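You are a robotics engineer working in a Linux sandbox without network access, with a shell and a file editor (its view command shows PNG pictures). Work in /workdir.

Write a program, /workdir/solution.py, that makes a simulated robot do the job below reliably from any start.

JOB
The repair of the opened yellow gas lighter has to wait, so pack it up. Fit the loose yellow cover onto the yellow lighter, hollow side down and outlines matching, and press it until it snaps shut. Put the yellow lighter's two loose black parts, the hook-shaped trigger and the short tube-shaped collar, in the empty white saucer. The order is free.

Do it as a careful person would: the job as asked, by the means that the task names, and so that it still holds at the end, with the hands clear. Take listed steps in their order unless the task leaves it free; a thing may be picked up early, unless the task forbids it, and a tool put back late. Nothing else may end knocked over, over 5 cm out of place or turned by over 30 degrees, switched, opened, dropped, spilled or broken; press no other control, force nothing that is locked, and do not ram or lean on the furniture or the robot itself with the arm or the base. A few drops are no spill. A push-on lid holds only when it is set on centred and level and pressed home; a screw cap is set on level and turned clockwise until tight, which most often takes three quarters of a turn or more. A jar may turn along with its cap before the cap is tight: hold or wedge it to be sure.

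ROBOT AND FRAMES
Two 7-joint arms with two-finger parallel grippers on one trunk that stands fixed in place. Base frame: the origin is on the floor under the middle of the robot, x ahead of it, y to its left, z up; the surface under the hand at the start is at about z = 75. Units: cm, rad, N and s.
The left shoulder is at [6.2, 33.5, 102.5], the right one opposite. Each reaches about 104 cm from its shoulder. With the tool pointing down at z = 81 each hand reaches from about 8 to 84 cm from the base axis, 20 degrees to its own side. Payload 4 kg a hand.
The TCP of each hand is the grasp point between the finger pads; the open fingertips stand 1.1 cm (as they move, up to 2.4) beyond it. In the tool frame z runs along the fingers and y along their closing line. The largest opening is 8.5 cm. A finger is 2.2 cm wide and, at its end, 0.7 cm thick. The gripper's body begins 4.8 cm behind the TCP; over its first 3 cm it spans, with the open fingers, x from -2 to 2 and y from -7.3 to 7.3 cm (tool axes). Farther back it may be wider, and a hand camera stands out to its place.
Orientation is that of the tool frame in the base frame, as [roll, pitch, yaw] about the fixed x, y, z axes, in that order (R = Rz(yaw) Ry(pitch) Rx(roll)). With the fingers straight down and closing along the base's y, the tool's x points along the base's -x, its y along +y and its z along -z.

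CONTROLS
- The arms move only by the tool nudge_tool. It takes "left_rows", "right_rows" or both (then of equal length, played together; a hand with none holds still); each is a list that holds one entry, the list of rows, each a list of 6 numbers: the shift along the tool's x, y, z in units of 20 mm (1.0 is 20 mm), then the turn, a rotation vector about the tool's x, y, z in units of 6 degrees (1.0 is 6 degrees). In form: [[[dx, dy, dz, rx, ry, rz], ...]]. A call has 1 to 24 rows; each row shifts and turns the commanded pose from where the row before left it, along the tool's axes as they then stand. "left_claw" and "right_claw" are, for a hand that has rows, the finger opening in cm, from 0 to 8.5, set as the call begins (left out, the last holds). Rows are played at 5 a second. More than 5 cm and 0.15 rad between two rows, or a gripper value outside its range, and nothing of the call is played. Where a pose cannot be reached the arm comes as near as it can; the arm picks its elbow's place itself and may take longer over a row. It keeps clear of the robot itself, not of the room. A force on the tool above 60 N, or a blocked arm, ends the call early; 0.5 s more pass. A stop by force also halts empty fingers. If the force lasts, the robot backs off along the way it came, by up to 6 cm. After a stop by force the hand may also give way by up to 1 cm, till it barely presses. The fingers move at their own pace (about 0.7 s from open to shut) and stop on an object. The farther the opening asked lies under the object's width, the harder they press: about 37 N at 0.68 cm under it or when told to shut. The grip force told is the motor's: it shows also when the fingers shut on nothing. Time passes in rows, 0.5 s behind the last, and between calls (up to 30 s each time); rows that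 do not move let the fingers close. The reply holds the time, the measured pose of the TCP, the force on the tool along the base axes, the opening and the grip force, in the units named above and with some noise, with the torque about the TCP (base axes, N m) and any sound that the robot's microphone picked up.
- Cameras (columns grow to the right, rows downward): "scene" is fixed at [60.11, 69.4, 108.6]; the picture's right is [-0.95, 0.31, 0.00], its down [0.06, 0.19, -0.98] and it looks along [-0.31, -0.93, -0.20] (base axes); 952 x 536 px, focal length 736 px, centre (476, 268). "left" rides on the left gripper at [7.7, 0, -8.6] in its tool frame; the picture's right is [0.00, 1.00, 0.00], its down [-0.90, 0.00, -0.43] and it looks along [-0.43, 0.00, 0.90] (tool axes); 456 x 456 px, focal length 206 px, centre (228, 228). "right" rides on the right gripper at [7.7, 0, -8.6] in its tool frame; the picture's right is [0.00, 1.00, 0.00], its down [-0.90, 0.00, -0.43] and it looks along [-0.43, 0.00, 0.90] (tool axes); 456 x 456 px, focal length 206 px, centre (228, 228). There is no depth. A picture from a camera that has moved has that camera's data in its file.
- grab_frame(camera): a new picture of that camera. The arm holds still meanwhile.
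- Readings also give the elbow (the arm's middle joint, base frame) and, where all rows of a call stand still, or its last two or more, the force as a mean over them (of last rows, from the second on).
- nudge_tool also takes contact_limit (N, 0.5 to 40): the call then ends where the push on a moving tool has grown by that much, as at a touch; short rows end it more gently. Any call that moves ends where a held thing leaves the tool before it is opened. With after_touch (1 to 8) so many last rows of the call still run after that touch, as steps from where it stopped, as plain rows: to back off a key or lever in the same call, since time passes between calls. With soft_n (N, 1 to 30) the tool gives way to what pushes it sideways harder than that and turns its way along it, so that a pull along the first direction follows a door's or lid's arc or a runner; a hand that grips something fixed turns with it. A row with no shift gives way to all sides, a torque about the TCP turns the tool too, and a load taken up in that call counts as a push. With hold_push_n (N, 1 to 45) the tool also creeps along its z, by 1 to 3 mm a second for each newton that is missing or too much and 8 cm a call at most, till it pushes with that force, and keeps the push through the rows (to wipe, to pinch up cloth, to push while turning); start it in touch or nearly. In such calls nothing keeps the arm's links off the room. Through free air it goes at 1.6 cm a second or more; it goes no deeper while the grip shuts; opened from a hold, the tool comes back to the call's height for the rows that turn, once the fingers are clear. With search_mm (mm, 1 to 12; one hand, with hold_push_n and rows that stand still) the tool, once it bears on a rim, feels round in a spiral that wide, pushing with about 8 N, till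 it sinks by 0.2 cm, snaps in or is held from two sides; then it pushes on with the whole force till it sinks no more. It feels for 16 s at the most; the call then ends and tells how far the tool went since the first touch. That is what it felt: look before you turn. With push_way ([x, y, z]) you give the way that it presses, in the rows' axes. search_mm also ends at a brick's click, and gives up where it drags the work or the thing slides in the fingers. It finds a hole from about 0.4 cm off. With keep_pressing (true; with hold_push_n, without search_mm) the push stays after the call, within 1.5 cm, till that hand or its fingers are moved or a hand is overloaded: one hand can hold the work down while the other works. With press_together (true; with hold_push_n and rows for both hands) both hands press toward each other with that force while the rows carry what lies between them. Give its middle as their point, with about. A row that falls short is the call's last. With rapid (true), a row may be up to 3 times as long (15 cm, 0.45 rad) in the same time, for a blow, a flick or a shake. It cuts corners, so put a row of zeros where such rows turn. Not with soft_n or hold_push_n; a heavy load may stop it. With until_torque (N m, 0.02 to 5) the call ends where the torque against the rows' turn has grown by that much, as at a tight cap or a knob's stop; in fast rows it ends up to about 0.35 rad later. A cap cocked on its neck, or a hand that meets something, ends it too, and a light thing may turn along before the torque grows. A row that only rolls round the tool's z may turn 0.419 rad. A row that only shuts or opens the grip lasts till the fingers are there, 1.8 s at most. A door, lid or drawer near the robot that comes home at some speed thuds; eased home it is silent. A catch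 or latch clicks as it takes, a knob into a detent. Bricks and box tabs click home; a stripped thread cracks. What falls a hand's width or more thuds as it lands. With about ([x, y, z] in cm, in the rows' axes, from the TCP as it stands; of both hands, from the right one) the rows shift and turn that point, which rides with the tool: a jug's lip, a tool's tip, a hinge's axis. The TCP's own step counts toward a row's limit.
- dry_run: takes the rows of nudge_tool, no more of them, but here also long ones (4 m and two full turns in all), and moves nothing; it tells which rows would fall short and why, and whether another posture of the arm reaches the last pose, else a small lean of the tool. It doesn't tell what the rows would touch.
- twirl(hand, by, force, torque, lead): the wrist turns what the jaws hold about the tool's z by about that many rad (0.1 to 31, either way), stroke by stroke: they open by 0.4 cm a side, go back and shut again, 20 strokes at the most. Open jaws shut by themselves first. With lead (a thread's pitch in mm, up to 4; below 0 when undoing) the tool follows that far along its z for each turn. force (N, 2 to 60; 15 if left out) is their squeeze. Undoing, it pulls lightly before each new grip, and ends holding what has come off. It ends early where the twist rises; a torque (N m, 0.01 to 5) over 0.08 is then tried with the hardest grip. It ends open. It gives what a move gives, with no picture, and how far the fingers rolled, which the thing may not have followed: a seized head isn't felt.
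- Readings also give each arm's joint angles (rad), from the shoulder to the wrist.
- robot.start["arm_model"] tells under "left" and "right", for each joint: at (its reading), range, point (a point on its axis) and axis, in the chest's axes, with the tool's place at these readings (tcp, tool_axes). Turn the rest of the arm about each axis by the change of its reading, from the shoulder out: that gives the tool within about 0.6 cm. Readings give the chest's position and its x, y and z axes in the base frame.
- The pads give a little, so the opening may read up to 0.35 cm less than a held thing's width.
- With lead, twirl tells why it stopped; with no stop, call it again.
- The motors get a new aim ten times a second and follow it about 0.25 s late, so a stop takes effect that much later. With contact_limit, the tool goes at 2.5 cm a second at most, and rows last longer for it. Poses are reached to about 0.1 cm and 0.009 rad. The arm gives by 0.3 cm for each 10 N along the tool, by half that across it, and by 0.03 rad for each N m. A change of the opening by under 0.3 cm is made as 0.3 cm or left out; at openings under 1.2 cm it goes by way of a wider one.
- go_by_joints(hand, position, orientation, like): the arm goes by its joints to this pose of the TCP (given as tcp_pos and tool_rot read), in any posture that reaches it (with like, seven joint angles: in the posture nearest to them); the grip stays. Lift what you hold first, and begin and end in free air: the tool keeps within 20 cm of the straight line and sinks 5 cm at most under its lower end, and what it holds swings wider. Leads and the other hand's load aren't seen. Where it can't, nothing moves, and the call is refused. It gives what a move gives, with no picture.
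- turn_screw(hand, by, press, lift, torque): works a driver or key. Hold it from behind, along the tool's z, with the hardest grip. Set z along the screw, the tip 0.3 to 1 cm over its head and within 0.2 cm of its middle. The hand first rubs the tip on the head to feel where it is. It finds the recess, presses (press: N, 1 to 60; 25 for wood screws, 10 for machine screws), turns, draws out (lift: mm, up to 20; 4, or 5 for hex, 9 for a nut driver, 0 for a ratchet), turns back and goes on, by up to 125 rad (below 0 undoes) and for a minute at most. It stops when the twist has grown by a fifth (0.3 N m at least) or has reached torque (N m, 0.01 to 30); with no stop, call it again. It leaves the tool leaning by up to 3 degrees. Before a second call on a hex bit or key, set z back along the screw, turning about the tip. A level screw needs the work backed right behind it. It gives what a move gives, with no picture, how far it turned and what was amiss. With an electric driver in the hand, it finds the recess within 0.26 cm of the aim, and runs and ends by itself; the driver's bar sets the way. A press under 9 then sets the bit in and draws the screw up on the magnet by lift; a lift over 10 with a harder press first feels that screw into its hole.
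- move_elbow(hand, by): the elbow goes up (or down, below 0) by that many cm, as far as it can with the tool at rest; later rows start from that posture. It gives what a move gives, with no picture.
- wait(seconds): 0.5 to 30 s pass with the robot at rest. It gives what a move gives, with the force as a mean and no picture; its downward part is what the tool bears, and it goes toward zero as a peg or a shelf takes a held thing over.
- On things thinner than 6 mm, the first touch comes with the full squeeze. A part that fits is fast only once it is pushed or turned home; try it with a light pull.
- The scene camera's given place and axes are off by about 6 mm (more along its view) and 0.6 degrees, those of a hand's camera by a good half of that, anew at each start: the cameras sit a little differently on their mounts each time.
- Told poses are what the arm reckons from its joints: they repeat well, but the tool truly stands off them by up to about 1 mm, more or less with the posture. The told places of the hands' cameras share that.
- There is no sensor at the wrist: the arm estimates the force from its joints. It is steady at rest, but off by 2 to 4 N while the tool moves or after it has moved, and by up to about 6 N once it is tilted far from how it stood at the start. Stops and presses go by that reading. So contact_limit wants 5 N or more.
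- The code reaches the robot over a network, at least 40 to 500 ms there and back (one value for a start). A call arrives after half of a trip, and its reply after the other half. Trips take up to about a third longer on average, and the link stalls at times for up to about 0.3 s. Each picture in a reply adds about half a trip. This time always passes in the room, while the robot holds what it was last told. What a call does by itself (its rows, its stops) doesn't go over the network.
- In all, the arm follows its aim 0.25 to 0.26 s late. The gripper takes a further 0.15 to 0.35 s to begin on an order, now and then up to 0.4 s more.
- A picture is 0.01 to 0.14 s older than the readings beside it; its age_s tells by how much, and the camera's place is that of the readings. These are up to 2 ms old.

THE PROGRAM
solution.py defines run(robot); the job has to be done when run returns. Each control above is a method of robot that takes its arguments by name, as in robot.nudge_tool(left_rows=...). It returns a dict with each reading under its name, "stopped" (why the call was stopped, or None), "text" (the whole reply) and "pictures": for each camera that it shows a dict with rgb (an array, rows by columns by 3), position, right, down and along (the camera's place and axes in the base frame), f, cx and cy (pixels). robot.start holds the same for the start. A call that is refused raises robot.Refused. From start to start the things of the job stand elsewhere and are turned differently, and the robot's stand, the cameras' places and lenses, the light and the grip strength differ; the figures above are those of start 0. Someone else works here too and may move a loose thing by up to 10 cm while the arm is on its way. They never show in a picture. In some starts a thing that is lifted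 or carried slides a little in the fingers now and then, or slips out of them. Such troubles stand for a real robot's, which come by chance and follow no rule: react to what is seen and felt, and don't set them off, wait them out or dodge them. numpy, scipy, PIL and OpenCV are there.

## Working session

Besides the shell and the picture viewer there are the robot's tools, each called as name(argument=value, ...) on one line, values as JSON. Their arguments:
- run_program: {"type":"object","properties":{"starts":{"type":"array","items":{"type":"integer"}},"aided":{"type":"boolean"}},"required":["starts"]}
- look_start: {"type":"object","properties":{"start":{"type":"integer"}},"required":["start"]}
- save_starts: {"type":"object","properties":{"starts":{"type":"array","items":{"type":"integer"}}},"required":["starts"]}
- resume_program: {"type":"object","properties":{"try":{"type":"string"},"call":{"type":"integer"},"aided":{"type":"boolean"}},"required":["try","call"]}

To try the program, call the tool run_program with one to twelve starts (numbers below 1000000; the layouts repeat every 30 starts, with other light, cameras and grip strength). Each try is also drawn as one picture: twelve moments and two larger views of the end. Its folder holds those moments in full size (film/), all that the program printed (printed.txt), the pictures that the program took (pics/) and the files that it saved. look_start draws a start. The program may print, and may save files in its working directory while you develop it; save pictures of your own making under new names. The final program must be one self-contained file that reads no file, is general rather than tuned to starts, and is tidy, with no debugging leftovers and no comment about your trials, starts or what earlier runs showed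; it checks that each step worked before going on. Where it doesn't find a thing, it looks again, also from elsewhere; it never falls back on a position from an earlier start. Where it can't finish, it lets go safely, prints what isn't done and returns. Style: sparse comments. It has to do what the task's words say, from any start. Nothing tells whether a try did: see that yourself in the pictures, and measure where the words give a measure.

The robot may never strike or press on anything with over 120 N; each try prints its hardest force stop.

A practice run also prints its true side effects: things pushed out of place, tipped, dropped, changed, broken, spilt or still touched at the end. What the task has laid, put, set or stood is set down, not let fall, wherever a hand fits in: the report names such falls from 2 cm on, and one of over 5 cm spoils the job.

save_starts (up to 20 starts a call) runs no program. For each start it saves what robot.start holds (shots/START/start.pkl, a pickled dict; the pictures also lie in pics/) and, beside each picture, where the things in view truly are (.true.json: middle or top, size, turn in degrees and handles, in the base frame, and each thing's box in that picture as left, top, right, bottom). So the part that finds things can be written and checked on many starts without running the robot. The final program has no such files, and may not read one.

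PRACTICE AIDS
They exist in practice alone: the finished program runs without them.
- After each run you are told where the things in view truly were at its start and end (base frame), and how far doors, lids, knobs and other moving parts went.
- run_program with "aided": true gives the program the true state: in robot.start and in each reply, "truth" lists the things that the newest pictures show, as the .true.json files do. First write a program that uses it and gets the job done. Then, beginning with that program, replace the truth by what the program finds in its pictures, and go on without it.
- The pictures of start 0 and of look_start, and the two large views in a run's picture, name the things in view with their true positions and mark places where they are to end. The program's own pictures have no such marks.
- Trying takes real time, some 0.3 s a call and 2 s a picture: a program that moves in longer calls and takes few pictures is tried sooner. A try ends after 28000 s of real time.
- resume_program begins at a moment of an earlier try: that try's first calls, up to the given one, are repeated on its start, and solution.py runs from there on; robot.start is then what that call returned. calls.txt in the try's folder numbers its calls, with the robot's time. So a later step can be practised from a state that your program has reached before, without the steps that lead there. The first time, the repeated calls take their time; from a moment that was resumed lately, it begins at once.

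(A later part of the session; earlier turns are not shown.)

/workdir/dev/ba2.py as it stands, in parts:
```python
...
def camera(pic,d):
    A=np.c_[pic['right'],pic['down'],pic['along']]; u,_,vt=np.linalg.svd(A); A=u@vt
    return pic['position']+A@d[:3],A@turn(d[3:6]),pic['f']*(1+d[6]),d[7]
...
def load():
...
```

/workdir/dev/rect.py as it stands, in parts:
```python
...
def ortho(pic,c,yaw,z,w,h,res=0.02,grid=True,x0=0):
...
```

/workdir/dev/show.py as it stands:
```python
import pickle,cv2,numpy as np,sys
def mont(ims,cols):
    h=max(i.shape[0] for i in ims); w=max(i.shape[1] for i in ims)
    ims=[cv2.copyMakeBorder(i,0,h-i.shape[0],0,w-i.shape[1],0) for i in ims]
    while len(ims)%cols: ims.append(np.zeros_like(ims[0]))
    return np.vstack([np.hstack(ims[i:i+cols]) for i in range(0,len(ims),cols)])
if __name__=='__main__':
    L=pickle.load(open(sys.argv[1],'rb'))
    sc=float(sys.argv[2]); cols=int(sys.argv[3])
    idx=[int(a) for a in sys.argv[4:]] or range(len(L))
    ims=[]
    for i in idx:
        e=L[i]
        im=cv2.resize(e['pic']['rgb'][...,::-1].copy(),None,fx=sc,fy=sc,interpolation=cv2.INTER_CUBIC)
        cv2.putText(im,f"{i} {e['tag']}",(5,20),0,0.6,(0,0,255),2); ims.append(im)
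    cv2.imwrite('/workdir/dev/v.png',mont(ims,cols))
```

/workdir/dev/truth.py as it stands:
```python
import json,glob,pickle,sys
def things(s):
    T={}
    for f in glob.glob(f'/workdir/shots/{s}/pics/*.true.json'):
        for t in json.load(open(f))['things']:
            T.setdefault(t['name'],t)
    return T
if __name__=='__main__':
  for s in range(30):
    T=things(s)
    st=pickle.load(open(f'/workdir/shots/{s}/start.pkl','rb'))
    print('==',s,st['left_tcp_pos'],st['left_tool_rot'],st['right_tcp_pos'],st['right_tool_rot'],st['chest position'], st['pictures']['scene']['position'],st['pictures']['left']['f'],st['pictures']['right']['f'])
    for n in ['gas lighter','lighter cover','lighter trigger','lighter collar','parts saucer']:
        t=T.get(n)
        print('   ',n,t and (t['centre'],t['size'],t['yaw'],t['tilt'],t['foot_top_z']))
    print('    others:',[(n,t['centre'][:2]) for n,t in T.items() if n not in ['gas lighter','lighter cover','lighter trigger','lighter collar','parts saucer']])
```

View /workdir/dev/v.png

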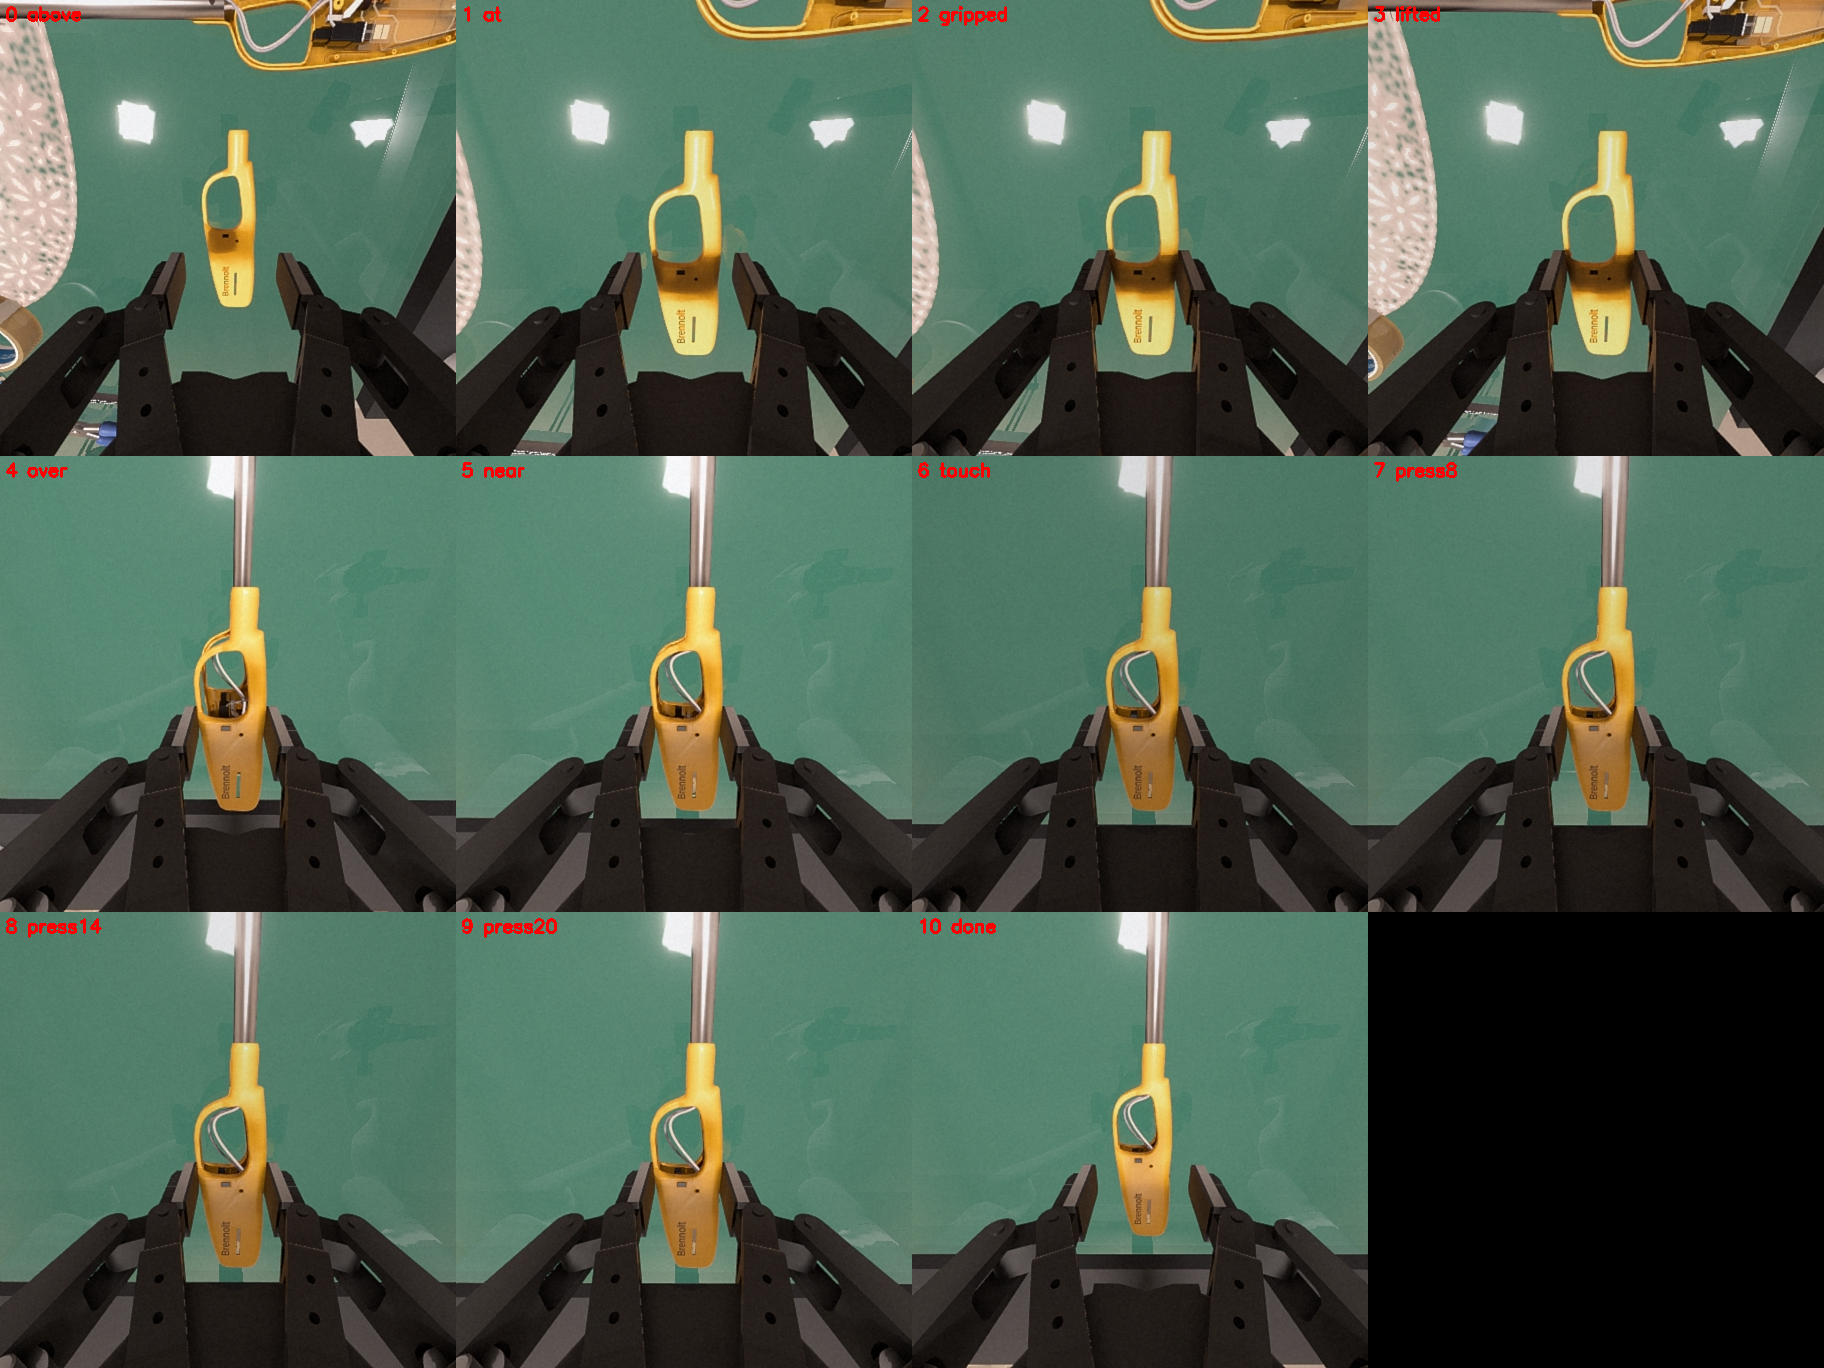

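```bash
cd /workdir; python3 - <<'E'
import pickle,cv2,numpy as np,sys
sys.path.insert(0,'dev')
from truth import things
from rect import *
import collections
D=collections.defaultdict(list)
for s in range(30):
    for n,t in things(s).items():
        if 'size' in t: D[n].append([*t['centre'][:2],*t['size'],t['foot_top_z'][1]])
for n,v in D.items():
    v=np.array(v); print(f"{n:26s} n{len(v):2d} x {v[:,0].min():.0f}..{v[:,0].max():.0f} y {v[:,1].min():.0f}..{v[:,1].max():.0f} size {v[0,2:5]} top {v[:,5].max():.1f}")
for s in range(30):
    T=things(s); f=lambda n: '(%.0f,%.0f,%d)'%(*T[n]['centre'][:2],T[n]['yaw']) if n in T else '-'
    print(s,*[f(n) for n in ['gas lighter','lighter cover','lighter trigger','lighter collar','parts saucer']])
ims=[]
for s in (1,4,5,12,16,28):
    L=pickle.load(open(f'runs/008_start{s}/log.pkl','rb'))
    for i,n,z in ((25,'lighter trigger',75.4),(26,'lighter trigger',75.4),(28,'lighter collar',75.9),(29,'lighter collar',75.9)):
        t=[t for t in L[i]['truth'] if t['name']==n]
        if t: ims.append(ortho(L[i]['pic'],t[0]['centre'],np.radians(t[0]['yaw']),z,6,6,res=0.025))
cv2.imwrite('dev/v.png',mont(ims,8))
E
```

```text
gas lighter                n30 x 38..49 y -8..20 size [27.   4.4  1.5] top 76.6
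lighter trigger            n30 x 24..54 y -27..25 size [2.8 4.5 0.8] top 75.8
parts saucer               n30 x 30..52 y -46..-1 size [15.  14.8  2. ] top 77.0
lighter collar             n30 x 69..79 y -17..8 size [3.2 1.9 1.6] top 76.7
lighter cover              n30 x 38..48 y 9..34 size [15.7  4.4  0.9] top 75.9
can cap                    n12 x 75..80 y -58..-33 size [5.4 5.4 3.9] top 93.0
nozzle insulator           n23 x 59..69 y -10..14 size [0.7 0.6 0.7] top 75.8
candle snuffer             n 7 x 54..59 y -67..-47 size [18.5  2.9  3.2] top 78.2
butane can                 n 6 x 75..80 y -58..-38 size [ 5.2  5.2 15.6] top 90.6
tape roll                  n26 x 62..72 y 20..44 size [9.  9.  2.4] top 77.5
small screwdriver          n25 x 62..72 y -16..9 size [13.4  1.5  1.8] top 77.0
case screw                 n 3 x 72..77 y 0..5 size [0.4 0.4 1. ] top 75.5
spare slide catch          n 6 x 76..81 y 7..17 size [2.2 0.6 0.5] top 75.6
tweezers                   n17 x 56..66 y 33..58 size [12.8  0.7  0.9] top 75.9
tape strip                 n 1 x 72..72 y 45..45 size [0.7 1.4 0. ] top 75.3
pliers                     n 1 x 60..60 y 61..61 size [17.3  4.   1.6] top 76.7
tape tile                  n 8 x 68..78 y 28..48 size [6.  4.  0.3] top 75.3
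spare screw                n 3 x 62..66 y 16..26 size [0.4 0.4 1. ] top 75.5
0 (38,-4,0) (38,9,-90) (36,-18,-128) (69,-17,-174) (39,-46,-93)
1 (43,0,0) (42,14,-90) (36,-17,41) (74,-12,-174) (39,-35,80)
2 (38,6,0) (38,19,-90) (24,-11,-25) (69,-7,-174) (39,-31,-164)
3 (43,16,0) (42,29,-90) (34,22,14) (74,3,-174) (36,-1,59)
4 (38,0,0) (38,14,-90) (28,-27,154) (69,-12,-174) (31,-46,32)
5 (43,6,0) (42,19,-90) (39,-8,110) (74,-7,-174) (40,-40,164)
6 (41,9,13) (42,24,-90) (45,-2,-108) (74,-2,-174) (40,-14,-11)
7 (45,-8,50) (42,19,-90) (35,13,-163) (74,-7,-174) (49,-35,93)
8 (49,2,45) (42,24,-90) (32,-5,126) (74,-2,-174) (49,-29,57)
9 (48,6,0) (48,19,-90) (53,-7,35) (79,-7,-174) (47,-24,62)
10 (38,16,0) (38,29,-90) (39,1,-133) (69,3,-174) (37,-29,34)
11 (43,10,0) (42,24,-90) (36,-4,-167) (74,-2,-174) (42,-27,22)
12 (43,6,0) (42,19,-90) (48,-2,-102) (74,-7,-174) (50,-28,4)
13 (43,10,0) (42,24,-90) (31,-8,-151) (74,-2,-174) (43,-26,-51)
14 (44,-8,2) (42,9,-90) (44,-16,177) (74,-17,-174) (38,-38,27)
15 (43,20,0) (42,34,-90) (44,-10,-13) (74,8,-174) (39,-25,-110)
16 (43,-4,0) (42,9,-90) (32,-11,-72) (74,-17,-174) (38,-34,-94)
17 (38,16,0) (38,29,-90) (29,5,126) (69,3,-174) (31,-26,165)
18 (38,10,0) (38,24,-90) (41,5,77) (69,-2,-174) (30,-28,176)
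19 (38,10,0) (38,24,-90) (35,-2,79) (69,-2,-174) (36,-39,10)
20 (42,9,-5) (42,24,-90) (47,-7,-90) (74,-2,-174) (45,-25,-81)
21 (42,3,20) (42,19,-90) (44,-9,-31) (74,-7,-174) (42,-41,51)
22 (46,8,178) (48,24,-90) (51,-0,53) (79,-2,-174) (44,-20,-73)
23 (43,10,0) (42,24,-90) (40,3,-112) (74,-2,-174) (42,-25,36)
24 (48,6,0) (48,19,-90) (54,-1,-114) (79,-7,-174) (52,-35,48)
25 (48,6,0) (48,19,-90) (54,-2,-43) (79,-7,-174) (44,-31,138)
26 (41,13,13) (42,29,-90) (36,-3,-160) (74,3,-174) (46,-26,-71)
27 (40,7,34) (42,29,-90) (49,25,147) (74,3,-174) (49,-20,-74)
28 (43,6,0) (42,19,-90) (45,-3,88) (74,-7,-174) (37,-33,20)
29 (38,6,0) (38,19,-90) (36,-4,140) (69,-7,-174) (34,-17,-173)
```

View /workdir/dev/v.png

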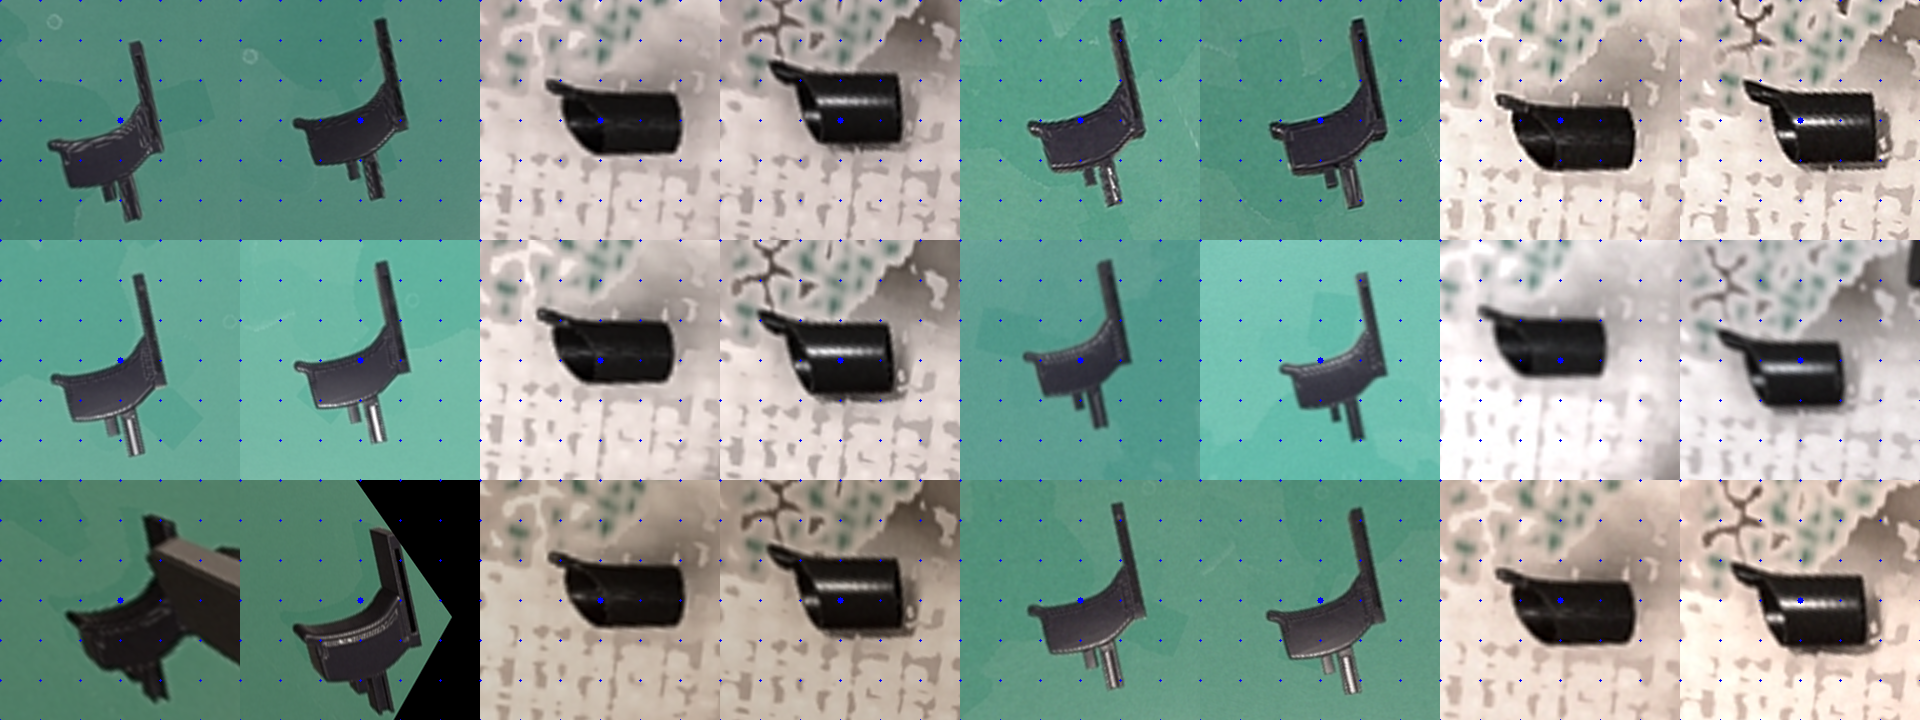

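```bash
cd /workdir; python3 - <<'E'
import pickle,numpy as np
M=pickle.load(open('dev/ba2.pkl','rb'))['M'].copy()
M[:,0]-=0.07
M[M[:,4]<0.12,4]=0
def tab(A):
    it=['(%s)'%', '.join(('%.2f'%v).rstrip('0').rstrip('.').replace('-0','-0') if abs(v)>0.004 else '0' for v in r) for r in A]
    return '\n'.join('    '+', '.join(it[i:i+3])+',' for i in range(0,len(it),3))
open('dev/tables.txt','w').write('SHELL = np.array([\n'+tab(M[:43])+'\n])\nFINGER_HOLE = np.array([\n'+tab(M[43:])+'\n])\n')
E
cat > dev/head.py <<'E'
"""Packs up the opened yellow lighter: cover on, trigger and collar into the white saucer.

Lengths are in cm. Poses are 4 x 4 matrices in the base frame with z up. A hand's pose lies at its
TCP, with x toward its camera and y along the closing line of the fingers.
"""
import itertools

import cv2
import numpy as np
from scipy.ndimage import gaussian_filter1d, map_coordinates
from scipy.spatial.transform import Rotation

TABLE = 75.0
TABLE_EDGE = 20.5
SHELL_DEPTH = 0.9
SAUCER_RADIUS = 7.45
SAUCER_HEIGHT = 2.0

# The outline that cover and lighter share in their parting plane, x toward the barrel. Each row:
# x, y, height of the upright wall, radius of the rounding above it, height at which the wall begins.
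E
cat > dev/vision.py <<'E'
# The loose parts as they lie, with x along the finger pads of their best grip.
TRIGGER = np.array([
    (0.05, 1.44), (-0.32, 1.2), (-1.04, 1.19), (-1.12, 0.2), (-1.08, -0.26), (-2.27, -0.24),
    (-2.27, -0.6), (-1.09, -0.62), (-0.71, -1.07), (-0.69, -1.45), (2.3, -1.43), (2.3, -1.09),
    (0.61, -1.04), (0.19, -0.53), (0, 0.13), (0, 0.84),
])
COLLAR = np.array([(-1.4, -0.8), (1.4, -0.8), (1.4, 0.8), (-1.4, 0.8)])
PART_SHAPES = {'trigger': [TRIGGER, TRIGGER * (1, -1)], 'collar': [COLLAR]}
PART_HEIGHTS = {'trigger': 0.8, 'collar': 1.7}


def turn(vector):
    return Rotation.from_rotvec(vector).as_matrix()


def wrap(angle):
    return (angle + np.pi) % (2 * np.pi) - np.pi


def pose(x=0.0, y=0.0, z=0.0, yaw=0.0, lean=(0.0, 0.0)):
    result = np.eye(4)
    result[:3, :3] = turn([*lean, 0]) @ turn([0, 0, yaw])
    result[:3, 3] = x, y, z
    return result


def angles(frame):
    """The yaw and the lean that pose() would take."""
    axis = np.cross([0, 0, 1], frame[:3, 2])
    lean = axis / np.sinc(np.arctan2(np.linalg.norm(axis), frame[2, 2]) / np.pi)
    level = turn(-lean) @ frame[:3, :3]
    return np.arctan2(level[1, 0], level[0, 0]), lean[:2]


def tilt(frame):
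    return np.linalg.norm(angles(frame)[1])


def placed(frame, points):
    return points @ frame[:3, :3].T + frame[:3, 3]


def at_height(frame, z):
    return pose(z=z - frame[2, 3]) @ frame


def distance(a, b):
    return np.linalg.norm(a[:2, 3] - b[:2, 3])


def mismatch(a, b):
    """How far the ends of a shell lie apart between two poses, seen from above."""
    ends = np.array([(-7.8, 0, 0), (7.8, 0, 0)])
    return np.linalg.norm((placed(a, ends) - placed(b, ends))[:, :2], axis=1).max()


def ramp(value, low, high):
    return np.clip((value - low) / (high - low), 0, 1)


def disc(radius):
    return cv2.getStructuringElement(cv2.MORPH_ELLIPSE, (2 * round(radius) + 1,) * 2)


class View:
    """A picture of a hand camera."""

    def __init__(self, picture, opening):
        self.rgb = picture['rgb'].astype(np.float32)
        self.position = np.array(picture['position'], float)
        u, _, vt = np.linalg.svd(np.c_[picture['right'], picture['down'], picture['along']])
        self.axes = u @ vt
        self.focal = picture['f']
        self.centre = np.array([picture['cx'], picture['cy']]) - 0.5
        self.clear = self.beside_gripper(opening)
        red, green, blue = np.moveaxis(self.rgb, 2, 0)
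        self.warmth = red - blue
        table = green[green > 1.15 * red + 10]
        self.table_level = np.median(table) if table.size > 2000 else 0.6 * np.median(green)

    def beside_gripper(self, opening):
        tip = np.interp(opening, [0, 4.2, 5.6, 8.5], [0, 34, 47, 76])
        top = np.interp(opening, [0, 4.2, 8.5], [12, 13, 24])
        side = np.array([(0, 135), (tip - 2, 135), (tip - 9, 55), (tip - 9, top), (tip + 30, top),
                         (tip + 55, 62), (tip + 115, 72), (260, 135), (260, 260), (0, 260)])
        mask = np.ones(self.rgb.shape[:2], np.uint8)
        for sign in (1, -1):
            corners = side * (sign, 1) * self.focal / 206 + self.centre
            cv2.fillPoly(mask, [corners.round().astype(np.int32)], 0)
        return mask

    def project(self, points):
        local = (points - self.position) @ self.axes
        return self.centre + self.focal * local[..., :2] / np.maximum(local[..., 2:], 0.1)

    def sample(self, image, pixels, order=1):
        return map_coordinates(image, [pixels[..., 1], pixels[..., 0]], order=order)


class Plan:
    """A view laid flat on a level plane, with how yellow, dark and white each cell is."""

    def __init__(self, view, z, cell, centre, reach):
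        steps = np.arange(-reach, reach, cell)
        self.x, self.y = np.meshgrid(centre[0] + steps, centre[1] + steps)
        self.z, self.cell = z, cell
        pixels = view.project(np.dstack([self.x, self.y, np.full_like(self.x, z)])).astype(np.float32)
        rgb = cv2.remap(view.rgb, pixels, None, cv2.INTER_LINEAR, borderMode=cv2.BORDER_REPLICATE)
        self.seen = (cv2.remap(view.clear, pixels, None, cv2.INTER_NEAREST) > 0) & (self.x > TABLE_EDGE)
        red, green, blue = np.moveaxis(rgb, 2, 0)
        value = rgb.max(2)
        self.yellow = ramp(red - blue, 20, 45) * ramp(green - blue, 5, 20)
        ground = cv2.morphologyEx(cv2.blur(value, (3, 3)), cv2.MORPH_CLOSE, disc(1.8 / cell))
        ground = np.clip(ground, 1, 1.1 * view.table_level)
        self.dark = ramp(value / ground, 0.85, 0.6) * ramp(red - blue, 45, 25)
        self.white = ramp(red / (green + 1), 0.8, 0.9) * ramp(blue / view.table_level, 0.6, 0.8)

    def stencil(self, outline, margin):
        half = int((np.linalg.norm(outline, axis=1).max() + margin) / self.cell) + 2
        size = 2 * half + 1
        inside = np.zeros((4 * size, 4 * size), np.uint8)
        cv2.fillPoly(inside, [(4 * (outline / self.cell + half) + 1.5).round().astype(np.int32)], 1)
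        gap = cv2.distanceTransform(1 - inside, cv2.DIST_L2, 3) * self.cell / 4
        around = (gap > 0.25 * margin) & (gap < margin)
        weights = (inside / inside.sum() - around / around.sum()).astype(np.float32)
        return 16 * cv2.resize(weights, (size, size), interpolation=cv2.INTER_AREA)

    def matches(self, cue, shapes, margin, least, turns=60):
        """Where the cue fills a shape and not its surroundings: (score, pose), the best first."""
        field = np.where(self.seen, cue - 0.5, 0).astype(np.float32)
        best = np.full(field.shape, -1.0, np.float32)
        choice = np.zeros(field.shape, int)
        options = list(itertools.product(range(len(shapes)), np.arange(turns) * 2 * np.pi / turns))
        for i, (k, yaw) in enumerate(options):
            stencil = self.stencil(shapes[k] @ pose(yaw=yaw)[:2, :2].T, margin)
            score = cv2.filter2D(field, -1, stencil, borderType=cv2.BORDER_CONSTANT)
            choice[score > best] = i
            best = np.maximum(best, score)
        found = []
        while len(found) < 5 and best.max() > least:
            spot = np.unravel_index(best.argmax(), best.shape)
            k, yaw = options[choice[spot]]
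            frame = pose(self.x[spot], self.y[spot], self.z, yaw) @ np.diag([1, (-1) ** k, 1, 1])
            found.append((best[spot], frame))
            best[self.within(frame, max(2.0, np.ptp(shapes[k][:, 1]) * 0.7))] = -1
        return found

    def within(self, frame, radius):
        return np.hypot(self.x - frame[0, 3], self.y - frame[1, 3]) < radius

    def box(self, frame, x_range, y_range):
        offset = np.dstack([self.x - frame[0, 3], self.y - frame[1, 3]])
        x, y = np.moveaxis(offset @ frame[:2, :2], 2, 0)
        return (x > x_range[0]) & (x < x_range[1]) & (y > y_range[0]) & (y < y_range[1])


def edge_samples(ring):
    """Points every quarter centimetre along a ring, each followed by its outward normal."""
    samples = []
    for a, b in zip(ring, np.roll(ring, -1, axis=0)):
        dx, dy = (b - a)[:2]
        length = np.hypot(dx, dy)
        count = max(1, round(length / 0.25))
        samples += [[*(a + (b - a) * (i + 0.5) / count), dy / length, -dx / length] for i in range(count)]
    return np.array(samples)


def shell_edges():
    outer, hole = edge_samples(SHELL), edge_samples(FINGER_HOLE)
    barrel = outer[:, 0] > 6.7
    flame_lever = (abs(outer[:, 0] + 1.9) < 0.5) & (outer[:, 1] < 0)
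    guard = (hole[:, 0] > 1.1) & (hole[:, 1] > 0.3)
    return {'cover': np.vstack([outer, hole]),
            'lighter': np.vstack([outer[~barrel & ~flame_lever], hole[guard]])}


EDGES = shell_edges()


def silhouette(view, name, frame):
    """The shell's edge in the picture, and the outward normals there."""
    edges = EDGES[name]
    xy, (wall, radius, foot), normal = edges[:, :2], edges[:, 2:5].T, edges[:, 5:]
    up = 1 if name == 'cover' else -1
    eye = (view.position - frame[:3, 3]) @ frame[:3, :3]
    slope = np.maximum(up * ((xy - eye[:2]) * normal).sum(1) / eye[2], 0)
    secant = np.hypot(1, slope)
    z = np.where(slope > 0, wall + radius * slope / secant, foot)
    points = np.c_[xy - normal * (radius * (1 - 1 / secant))[:, None], up * z]
    pixels = view.project(placed(frame, points))
    along = view.project(placed(frame, points + 0.05 * np.c_[-normal[:, 1], normal[:, 0], 0 * z])) - pixels
    along /= np.linalg.norm(along, axis=1, keepdims=True) + 1e-9
    return pixels, np.c_[-along[:, 1], along[:, 0]]


def edge_offsets(view, pixels, normals, reach):
    """How far out the yellow ends along each normal, and where that can be told."""
    steps = np.arange(-reach - 2, reach + 2.01, 0.5)
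    profile = view.sample(view.warmth, pixels[:, None] + normals[:, None] * steps[:, None])
    fall = -2 * gaussian_filter1d(profile, 1.0, axis=1, order=1)
    rows = np.arange(len(pixels))
    peak = (fall * np.exp(-0.5 * (steps / (0.8 * reach)) ** 2))[:, 4:-4].argmax(1) + 4
    for _ in range(2):
        peak += np.array([fall[rows, peak + k] for k in (-1, 0, 1)]).argmax(0) - 1
    a, b, c = (fall[rows, peak + k] for k in (-1, 0, 1))
    offsets = steps[peak] + 0.5 * np.clip(0.5 * (a - c) / (a - 2 * b + c - 1e-6), -1, 1)
    outside = pixels + normals * (offsets[:, None] + 3)
    usable = ((b > 8) & (view.sample(view.clear, outside, 0) > 0) & (view.sample(view.clear, pixels, 0) > 0)
              & (view.sample(view.warmth, outside) < 35) & (view.sample(view.rgb.min(2), outside) < 235))
    return offsets, usable


def fit_shell(view, name, start, tilt_spread):
    """The pose at which the shell's edge meets the picture, and the share of the edge that does."""
    def moved(v):
        frame = start.copy()
        frame[:3, :3] = turn(v[3:6]) @ start[:3, :3]
        frame[:3, 3] += v[:3]
        return frame

    values = np.zeros(7)  # shift, turn, bloom in pixels
    prior = np.array([3, 3, 0.8, tilt_spread, tilt_spread, 0.5, 0.4]) ** -2.0
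    for reach in (10, 10, 8, 6, 5, 4, 3, 2.5, 2.5, 2.5):
        pixels, normals = silhouette(view, name, moved(values))
        errors, usable = edge_offsets(view, pixels + normals * values[6], normals, reach)
        slopes = [((silhouette(view, name, moved(values + step))[0] - pixels) * normals).sum(1) / 1e-4
                  for step in 1e-4 * np.eye(7)[:6]]
        jacobian = np.array(slopes + [np.ones(len(pixels))])
        weights = usable / (1 + (errors / (0.4 * reach - 0.6)) ** 2) ** 2 / max(0.3, reach / 6) ** 2
        values += np.linalg.solve((jacobian * weights) @ jacobian.T + np.diag(prior),
                                  (jacobian * weights) @ errors - prior * values)
    return moved(values), np.mean(usable & (abs(errors) < 0.7))


def is_open(view, frame):
    """The open lighter shows its works where the cover is plain yellow."""
    x, y = np.meshgrid(np.linspace(-3, -0.8, 12), np.linspace(-1.3, 1.2, 12))
    pixels = view.project(placed(frame, np.dstack([x, y, np.full_like(x, 0.3)])))
    clear = view.sample(view.clear, pixels, 0) > 0
    return clear.sum() > 30 and np.mean(view.sample(view.warmth, pixels)[clear] < 25) > 0.12


def see_shell(view, name, centre, reach, z=None, tilt_spread=0.01):
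    """The pose of the cover or the open lighter near a place, or None."""
    if z is None:
        z = TABLE + (SHELL_DEPTH if name == 'lighter' else 0)
    plan = Plan(view, z + (0.4 if name == 'cover' else -0.1), 0.25, centre, reach + 9)
    best, best_share = None, 0.4
    for _, frame in plan.matches(plan.yellow, [SHELL[:, :2]], 1.0, 0.3):
        if np.linalg.norm(frame[:2, 3] - centre[:2]) > 1.4 * reach:
            continue
        for flip in (pose(), pose(x=-0.6, yaw=np.pi)):
            fitted, share = fit_shell(view, name, at_height(frame @ flip, z), tilt_spread)
            if share > best_share and is_open(view, fitted) == (name == 'lighter'):
                best, best_share = fitted, share
    return best


def see_saucer(view, centre, reach, least=0.75):
    plan = Plan(view, TABLE + SAUCER_HEIGHT, 0.15, centre, reach + 9)
    ring = SAUCER_RADIUS * np.array([(np.cos(a), np.sin(a)) for a in np.arange(0, 2 * np.pi, 0.1)])
    found = plan.matches(plan.white, [ring], 1.2, least, turns=1)
    return found[0][1] if found else None


def see_parts(view, name, centre, reach, least):
    plan = Plan(view, TABLE + PART_HEIGHTS[name] / 2, 0.1 if reach < 20 else 0.15, centre, reach + 3)
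    return plan.matches(plan.dark, PART_SHAPES[name], 0.7, least, turns=48)
E
cat dev/head.py dev/tables.txt dev/vision.py > dev/vis.py; cat dev/tables.txt | head -5
cat > dev/t1.py <<'E'
import sys,time,pickle; sys.path.insert(0,'dev')
from vis import *
from truth import things
np.set_printoptions(precision=2,suppress=True,linewidth=200)
def tp(T,n):
    t=T[n]; return pose(*t['centre'][:2],75,np.radians(t['yaw']))
def vis(v,f):
    p=v.project(f[:3,3][None]); return v.sample(v.clear,p,0)[0]>0
for s in range(int(sys.argv[1]),int(sys.argv[2])):
    st=pickle.load(open(f'shots/{s}/start.pkl','rb')); T=things(s)
    for h in('left','right'):
        v=View(st['pictures'][h],8.5); c=v.position[:2]+v.axes[:2,2]*15; out=f'{s}{h[0]} '; t0=time.time()
        for n,f in (('cover',tp(T,'lighter cover')),('lighter',tp(T,'gas lighter')@pose(x=-5.65))):
            r=see_shell(v,n,c,32)
            out+=f"| {n[0]}{'+' if vis(v,f) else '-'} "+('None' if r is None else '%.1f'%mismatch(r,f))
        f=tp(T,'parts saucer'); r=see_saucer(v,c,32); out+=f"| s{'+' if vis(v,f) else '-'} "+('None' if r is None else '%.1f'%distance(r,f))
        for n in('trigger','collar'):
            f=tp(T,'lighter '+n); out+=f"| {n[0]}{'+' if vis(v,f) else '-'} "+' '.join(('*%.2f'%sc if distance(r,f)<1.5 else '%.2f(%d,%d)'%(sc,*r[:2,3])) for sc,r in see_parts(v,n,c,32,0.45)[:3])
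        print(out,'%.0fs'%(time.time()-t0))
E
(python3 dev/t1.py 0 8 > /tmp/a.txt &  python3 dev/t1.py 8 16 > /tmp/b.txt; wait); cat /tmp/a.txt /tmp/b.txt
```

```text
SHELL = np.array([
    (-7.84, -0.89, 0.31, 0.49, 0), (-7.81, -1.45, 0.31, 0.49, 0), (-7.56, -1.9, 0.3, 0.49, 0),
    (-6.98, -2.12, 0.31, 0.48, 0), (-6.07, -2.19, 0.29, 0.48, 0), (-5.07, -2.21, 0.27, 0.49, 0),
    (-4.07, -2.2, 0.27, 0.5, 0), (-3.07, -2.16, 0.27, 0.51, 0), (-2.07, -2.07, 0.28, 0.52, 0),
    (-1.07, -1.99, 0.27, 0.53, 0), (-0.07, -2.01, 0.27, 0.54, 0), (0.93, -2.01, 0.28, 0.53, 0),
0l | c+ 0.3| l+ 20.8| s- None| t+ *0.87 0.46(56,33)| c- 0.68(35,-18) 5s
0r | c- None| l- None| s+ 0.2| t+ *0.92 0.72(73,-57) 0.45(75,-57)| c- 0.68(35,-18) 0.62(72,-56) 0.60(76,-57) 3s
1l | c+ 0.6| l+ 21.0| s+ None| t+ *0.91| c+ 0.72(37,-16) 0.50(61,36) 5s
1r | c- None| l+ 0.6| s+ 0.6| t+ *0.90 0.48(24,-24)| c- 0.68(37,-17) 0.48(24,-24) 4s
2l | c+ 0.2| l+ 0.3| s- None| t- | c-  5s
2r | c- None| l- None| s+ 0.1| t- | c-  3s
3l | c+ 0.5| l+ 0.5| s- None| t+ *0.94| c- 0.69(34,21) 0.49(63,71) 5s
3r | c+ 0.9| l+ 0.7| s+ 0.6| t+ *0.93 0.69(74,3)| c+ 0.76(35,21) *0.75 5s
4l | c+ 0.4| l+ 21.5| s- None| t+ *0.86 0.65(69,-11)| c+ 0.77(28,-26) *0.76 5s
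4r | c- None| l+ 0.2| s+ 0.3| t+ *0.89| c- 0.66(28,-26) 4s
5l | c+ 0.2| l+ 0.0| s- None| t+ *0.94| c- 0.74(39,-7) 5s
5r | c- None| l+ 0.2| s+ 0.2| t+ *0.93 0.51(23,-23)| c- 0.71(39,-7) 0.59(78,-46) 0.52(23,-23) 4s
6l | c+ 0.3| l+ 0.2| s+ None| t+ *0.93| c- 0.68(44,-1) 5s
6r | c+ 29.1| l+ 15.7| s+ 0.3| t+ *0.83 0.62(74,-1)| c+ 0.64(44,-2) *0.62 5s
7l | c+ 0.5| l+ 0.4| s- None| t+ *0.88 0.45(40,-14)| c- 0.65(34,13) 5s
7r | c- None| l+ 0.3| s+ 0.3| t- | c-  4s
8l | c+ 0.4| l+ 0.4| s- None| t- 0.52(44,-2) 0.52(73,-1)| c+ *0.65 5s
8r | c- None| l+ 0.4| s+ 0.2| t+ *0.93 0.45(66,-55)| c- 0.71(32,-5) 4s
9l | c+ 0.3| l+ 0.3| s- None| t+ *0.93 0.48(67,43)| c- 0.76(53,-7) 0.54(66,42) 5s
9r | c- None| l+ 0.5| s+ 0.6| t+ *0.83 0.55(29,-24) 0.55(28,-20)| c- 0.70(53,-8) 0.56(28,-20) 0.52(26,-21) 4s
10l | c+ 0.6| l- None| s- None| t- 0.58(68,3)| c+ *0.71 4s
10r | c- None| l- None| s+ 0.3| t+ *0.92| c- 0.72(37,1) 3s
11l | c+ 0.4| l+ 21.3| s- None| t+ *0.94| c- 0.74(36,-2) 5s
11r | c+ None| l+ 0.6| s+ 0.6| t+ *0.91 0.64(23,-15)| c+ 0.71(35,-2) 0.55(24,-15) 4s
12l | c+ 0.1| l+ 0.1| s- None| t+ *0.89 0.47(60,53)| c- 0.66(47,-2) 0.48(60,53) 5s
12r | c- None| l+ 0.4| s+ 0.4| t+ *0.88| c- 0.67(46,-2) 4s
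13l | c+ 0.2| l+ 0.2| s- None| t+ *0.83 0.46(62,46)| c- 0.58(30,-7) 0.49(62,46) 5s
13r | c- None| l+ 0.2| s+ 0.3| t+ *0.87 0.45(36,11)| c- 0.72(31,-8) 4s
14l | c+ 0.3| l+ 25.2| s+ None| t+ *0.90 0.47(23,7)| c- 0.75(43,-14) 0.50(23,7) 5s
14r | c- None| l+ 0.3| s+ 0.2| t+ *0.89 0.47(37,-7)| c- 0.76(44,-15) 4s
15l | c+ 0.3| l+ 0.3| s- None| t- | c-  5s
15r | c- None| l- None| s+ 0.6| t+ *0.77| c- 0.65(44,-9) 3s
```

```bash
cd /workdir; python3 - <<'E'
s=open('dev/vision.py').read()
s=s.replace("""    return moved(values), np.mean(usable & (abs(errors) < 0.7))
""","""    strayed = np.linalg.norm(values[:3]) > 2.5 or abs(values[6]) > 1.5
    return moved(values), 0 if strayed else np.mean(usable & (abs(errors) < 0.7))
""")
open('dev/vision.py','w').write(s)
E
cat dev/head.py dev/tables.txt dev/vision.py > dev/vis.py
cat > dev/t2.py <<'E'
import sys,time,pickle; sys.path.insert(0,'dev')
from vis import *
import vis
from truth import things
np.set_printoptions(precision=2,suppress=True,linewidth=200)
B=pickle.load(open('dev/ba2.pkl','rb'))
for s in map(int,sys.argv[1:]):
    T=things(s)
    for i,e in enumerate(pickle.load(open(f'runs/008_start{s}/log.pkl','rb'))):
        v=View(e['pic'],8.5); n=e['tag']
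        if n in('cover','lighter'):
            if e['hand']=='right': continue
            d=B['cams'][(s,e['hand'])]; v.position=v.position+v.axes@d[:3]; v.axes=v.axes@turn(d[3:6])
            P=B['objs'][(s,n,e['hand'])]; f=pose(*P)@pose(x=0.07)
            r=see_shell(v,n,f[:2,3],4,tilt_spread=0.1)
            if r is None: print(s,i,n,'None'); continue
            q=np.linalg.inv(f)@r; print(s,i,n[0],q[:3,3],np.degrees(Rotation.from_matrix(q[:3,:3]).as_rotvec()),'%.2f'%fit_shell(v,n,r,0.1)[1])
        else:
            out=f'{s} {i} {n} '
            for m in('trigger','collar'):
                f=pose(*T['lighter '+m]['centre']); out+=f"| {m[0]} "+' '.join(('*%.2f'%sc if distance(r,f)<1.5 else '%.2f(%d,%d)'%(sc,*r[:2,3])) for sc,r in see_parts(v,m,v.position[:2],30 if n=='survey' else 15,0.45)[:3])
            f=pose(*T['parts saucer']['centre']); r=see_saucer(v,v.position[:2],32); print(out,'| s','None' if r is None else '%.1f'%distance(r,f))
E
(python3 dev/t2.py 4 > /tmp/a.txt &  python3 dev/t2.py 12 > /tmp/b.txt; wait); cat /tmp/a.txt /tmp/b.txt
```

```text
4 0 c [ 0.02 -0.01  0.01] [-0.87 -0.09 -0.05] 0.94
4 1 c [-0.04  0.03 -0.11] [-0.    0.89  0.12] 0.99
4 2 c [ 0.   -0.02 -0.01] [1.04 0.22 0.02] 0.99
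4 3 c [-0.   -0.01  0.03] [-0.2   0.05  0.05] 0.98
4 4 c [-0.01 -0.01  0.  ] [0.31 0.02 0.06] 0.75
4 5 c [ 0.   -0.    0.01] [ 0.47  0.27 -0.03] 0.99
4 6 c [ 0.04  0.01 -0.09] [-1.29 -0.64 -0.18] 0.98
4 7 c [-0.01  0.02 -0.04] [ 1.23  0.43 -0.01] 0.97
4 8 c [-0.01  0.03  0.03] [ 0.6  -0.14  0.07] 0.80
4 9 l [ 0.    0.03 -0.03] [-0.24  0.48 -0.15] 0.94
4 10 l [ 0.  0. -0.] [-0.46  0.06  0.03] 0.98
4 11 l [ 0.01 -0.02  0.03] [-1.03  0.2   0.05] 0.95
4 12 l [ 0.   -0.01  0.  ] [0.8  0.33 0.02] 0.97
4 13 l [ 0.06 -0.01 -0.  ] [0.11 0.93 0.18] 0.90
4 14 l [-0.02  0.02  0.01] [-1.05  0.09 -0.01] 0.99
4 15 l [-0.   -0.   -0.01] [-0.55 -0.2   0.02] 0.97
4 16 l [ 0.01 -0.    0.03] [-0.86  0.07 -0.05] 0.99
4 24 trigger | t *0.86| c 0.62(27,-26) | s None
4 25 trigger | t *0.90| c 0.66(27,-26) | s None
4 26 trigger | t *0.93| c 0.67(27,-26) | s None
4 27 trigger | t *0.90| c 0.71(28,-26) | s None
4 28 collar | t 0.73(68,-11)| c *0.89 | s None
4 29 collar | t 0.61(68,-12)| c *0.78 | s None
4 30 survey | t *0.71 0.69(74,-51) 0.55(68,-11)| c *0.65 0.62(28,-26) 0.60(73,-50) | s None
4 31 survey | t *0.92| c 0.74(28,-26) | s 0.4
4 32 saucer | t | c  | s 0.2
12 0 c [-0.   -0.01  0.02] [-1.11 -0.47 -0.07] 0.96
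12 1 c [-0.05  0.01 -0.01] [-0.73 -0.33 -0.1 ] 0.97
12 2 c [-0.    0.01  0.05] [ 1.87 -0.35  0.16] 0.98
12 3 c [-0.01 -0.01  0.03] [-0.   -0.28  0.08] 0.99
12 4 c [0.01 0.   0.03] [-0.23  0.01 -0.04] 0.75
12 5 c [-0.    0.01  0.02] [0.24 0.08 0.02] 0.99
12 6 c [ 0.01 -0.   -0.04] [-0.73 -0.46 -0.11] 0.98
12 7 c [-0.01  0.01 -0.  ] [0.61 0.07 0.02] 0.96
12 8 c [ 0.02 -0.01 -0.01] [-0.4  -0.08  0.03] 0.77
12 9 l [ 0.02 -0.   -0.05] [-0.88  0.78 -0.31] 0.94
12 10 l [ 0.01  0.03 -0.04] [-1.22  0.17  0.01] 0.92
12 11 l [-0.01  0.02 -0.01] [-3.26  0.17 -0.09] 0.94
12 12 l [-0.03 -0.01  0.04] [ 0.38 -0.23  0.01] 0.96
12 13 l [ 0.07 -0.04  0.02] [-0.15  0.8   0.25] 0.86
12 14 l [-0.02 -0.01  0.03] [-0.54 -0.1  -0.09] 0.99
12 15 l [ 0.03 -0.01 -0.  ] [-1.43 -0.07 -0.04] 0.97
12 16 l [ 0.02 -0.01  0.01] [ 0.24  0.23 -0.  ] 1.00
12 24 trigger | t *0.76| c 0.56(47,-2) | s None
12 25 trigger | t *0.83 0.53(43,-18)| c 0.58(47,-2) | s None
12 26 trigger | t *0.79 0.52(30,1)| c 0.56(47,-2) | s None
12 27 trigger | t *0.87 0.50(51,9)| c 0.64(46,10) 0.60(46,-2) | s None
12 28 collar | t 0.71(74,-7)| c *0.81 | s None
12 29 collar | t 0.59(74,-6)| c *0.73 | s None
12 30 survey | t 0.65(78,-47) 0.63(73,-7) 0.61(79,-49)| c 0.73(79,-49) *0.68 0.55(27,-30) | s 0.6
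12 31 survey | t *0.89 0.50(25,-16) 0.49(73,-8)| c 0.67(47,-3) 0.66(25,-16) *0.57 | s 0.5
12 32 saucer | t | c  | s 0.2
```

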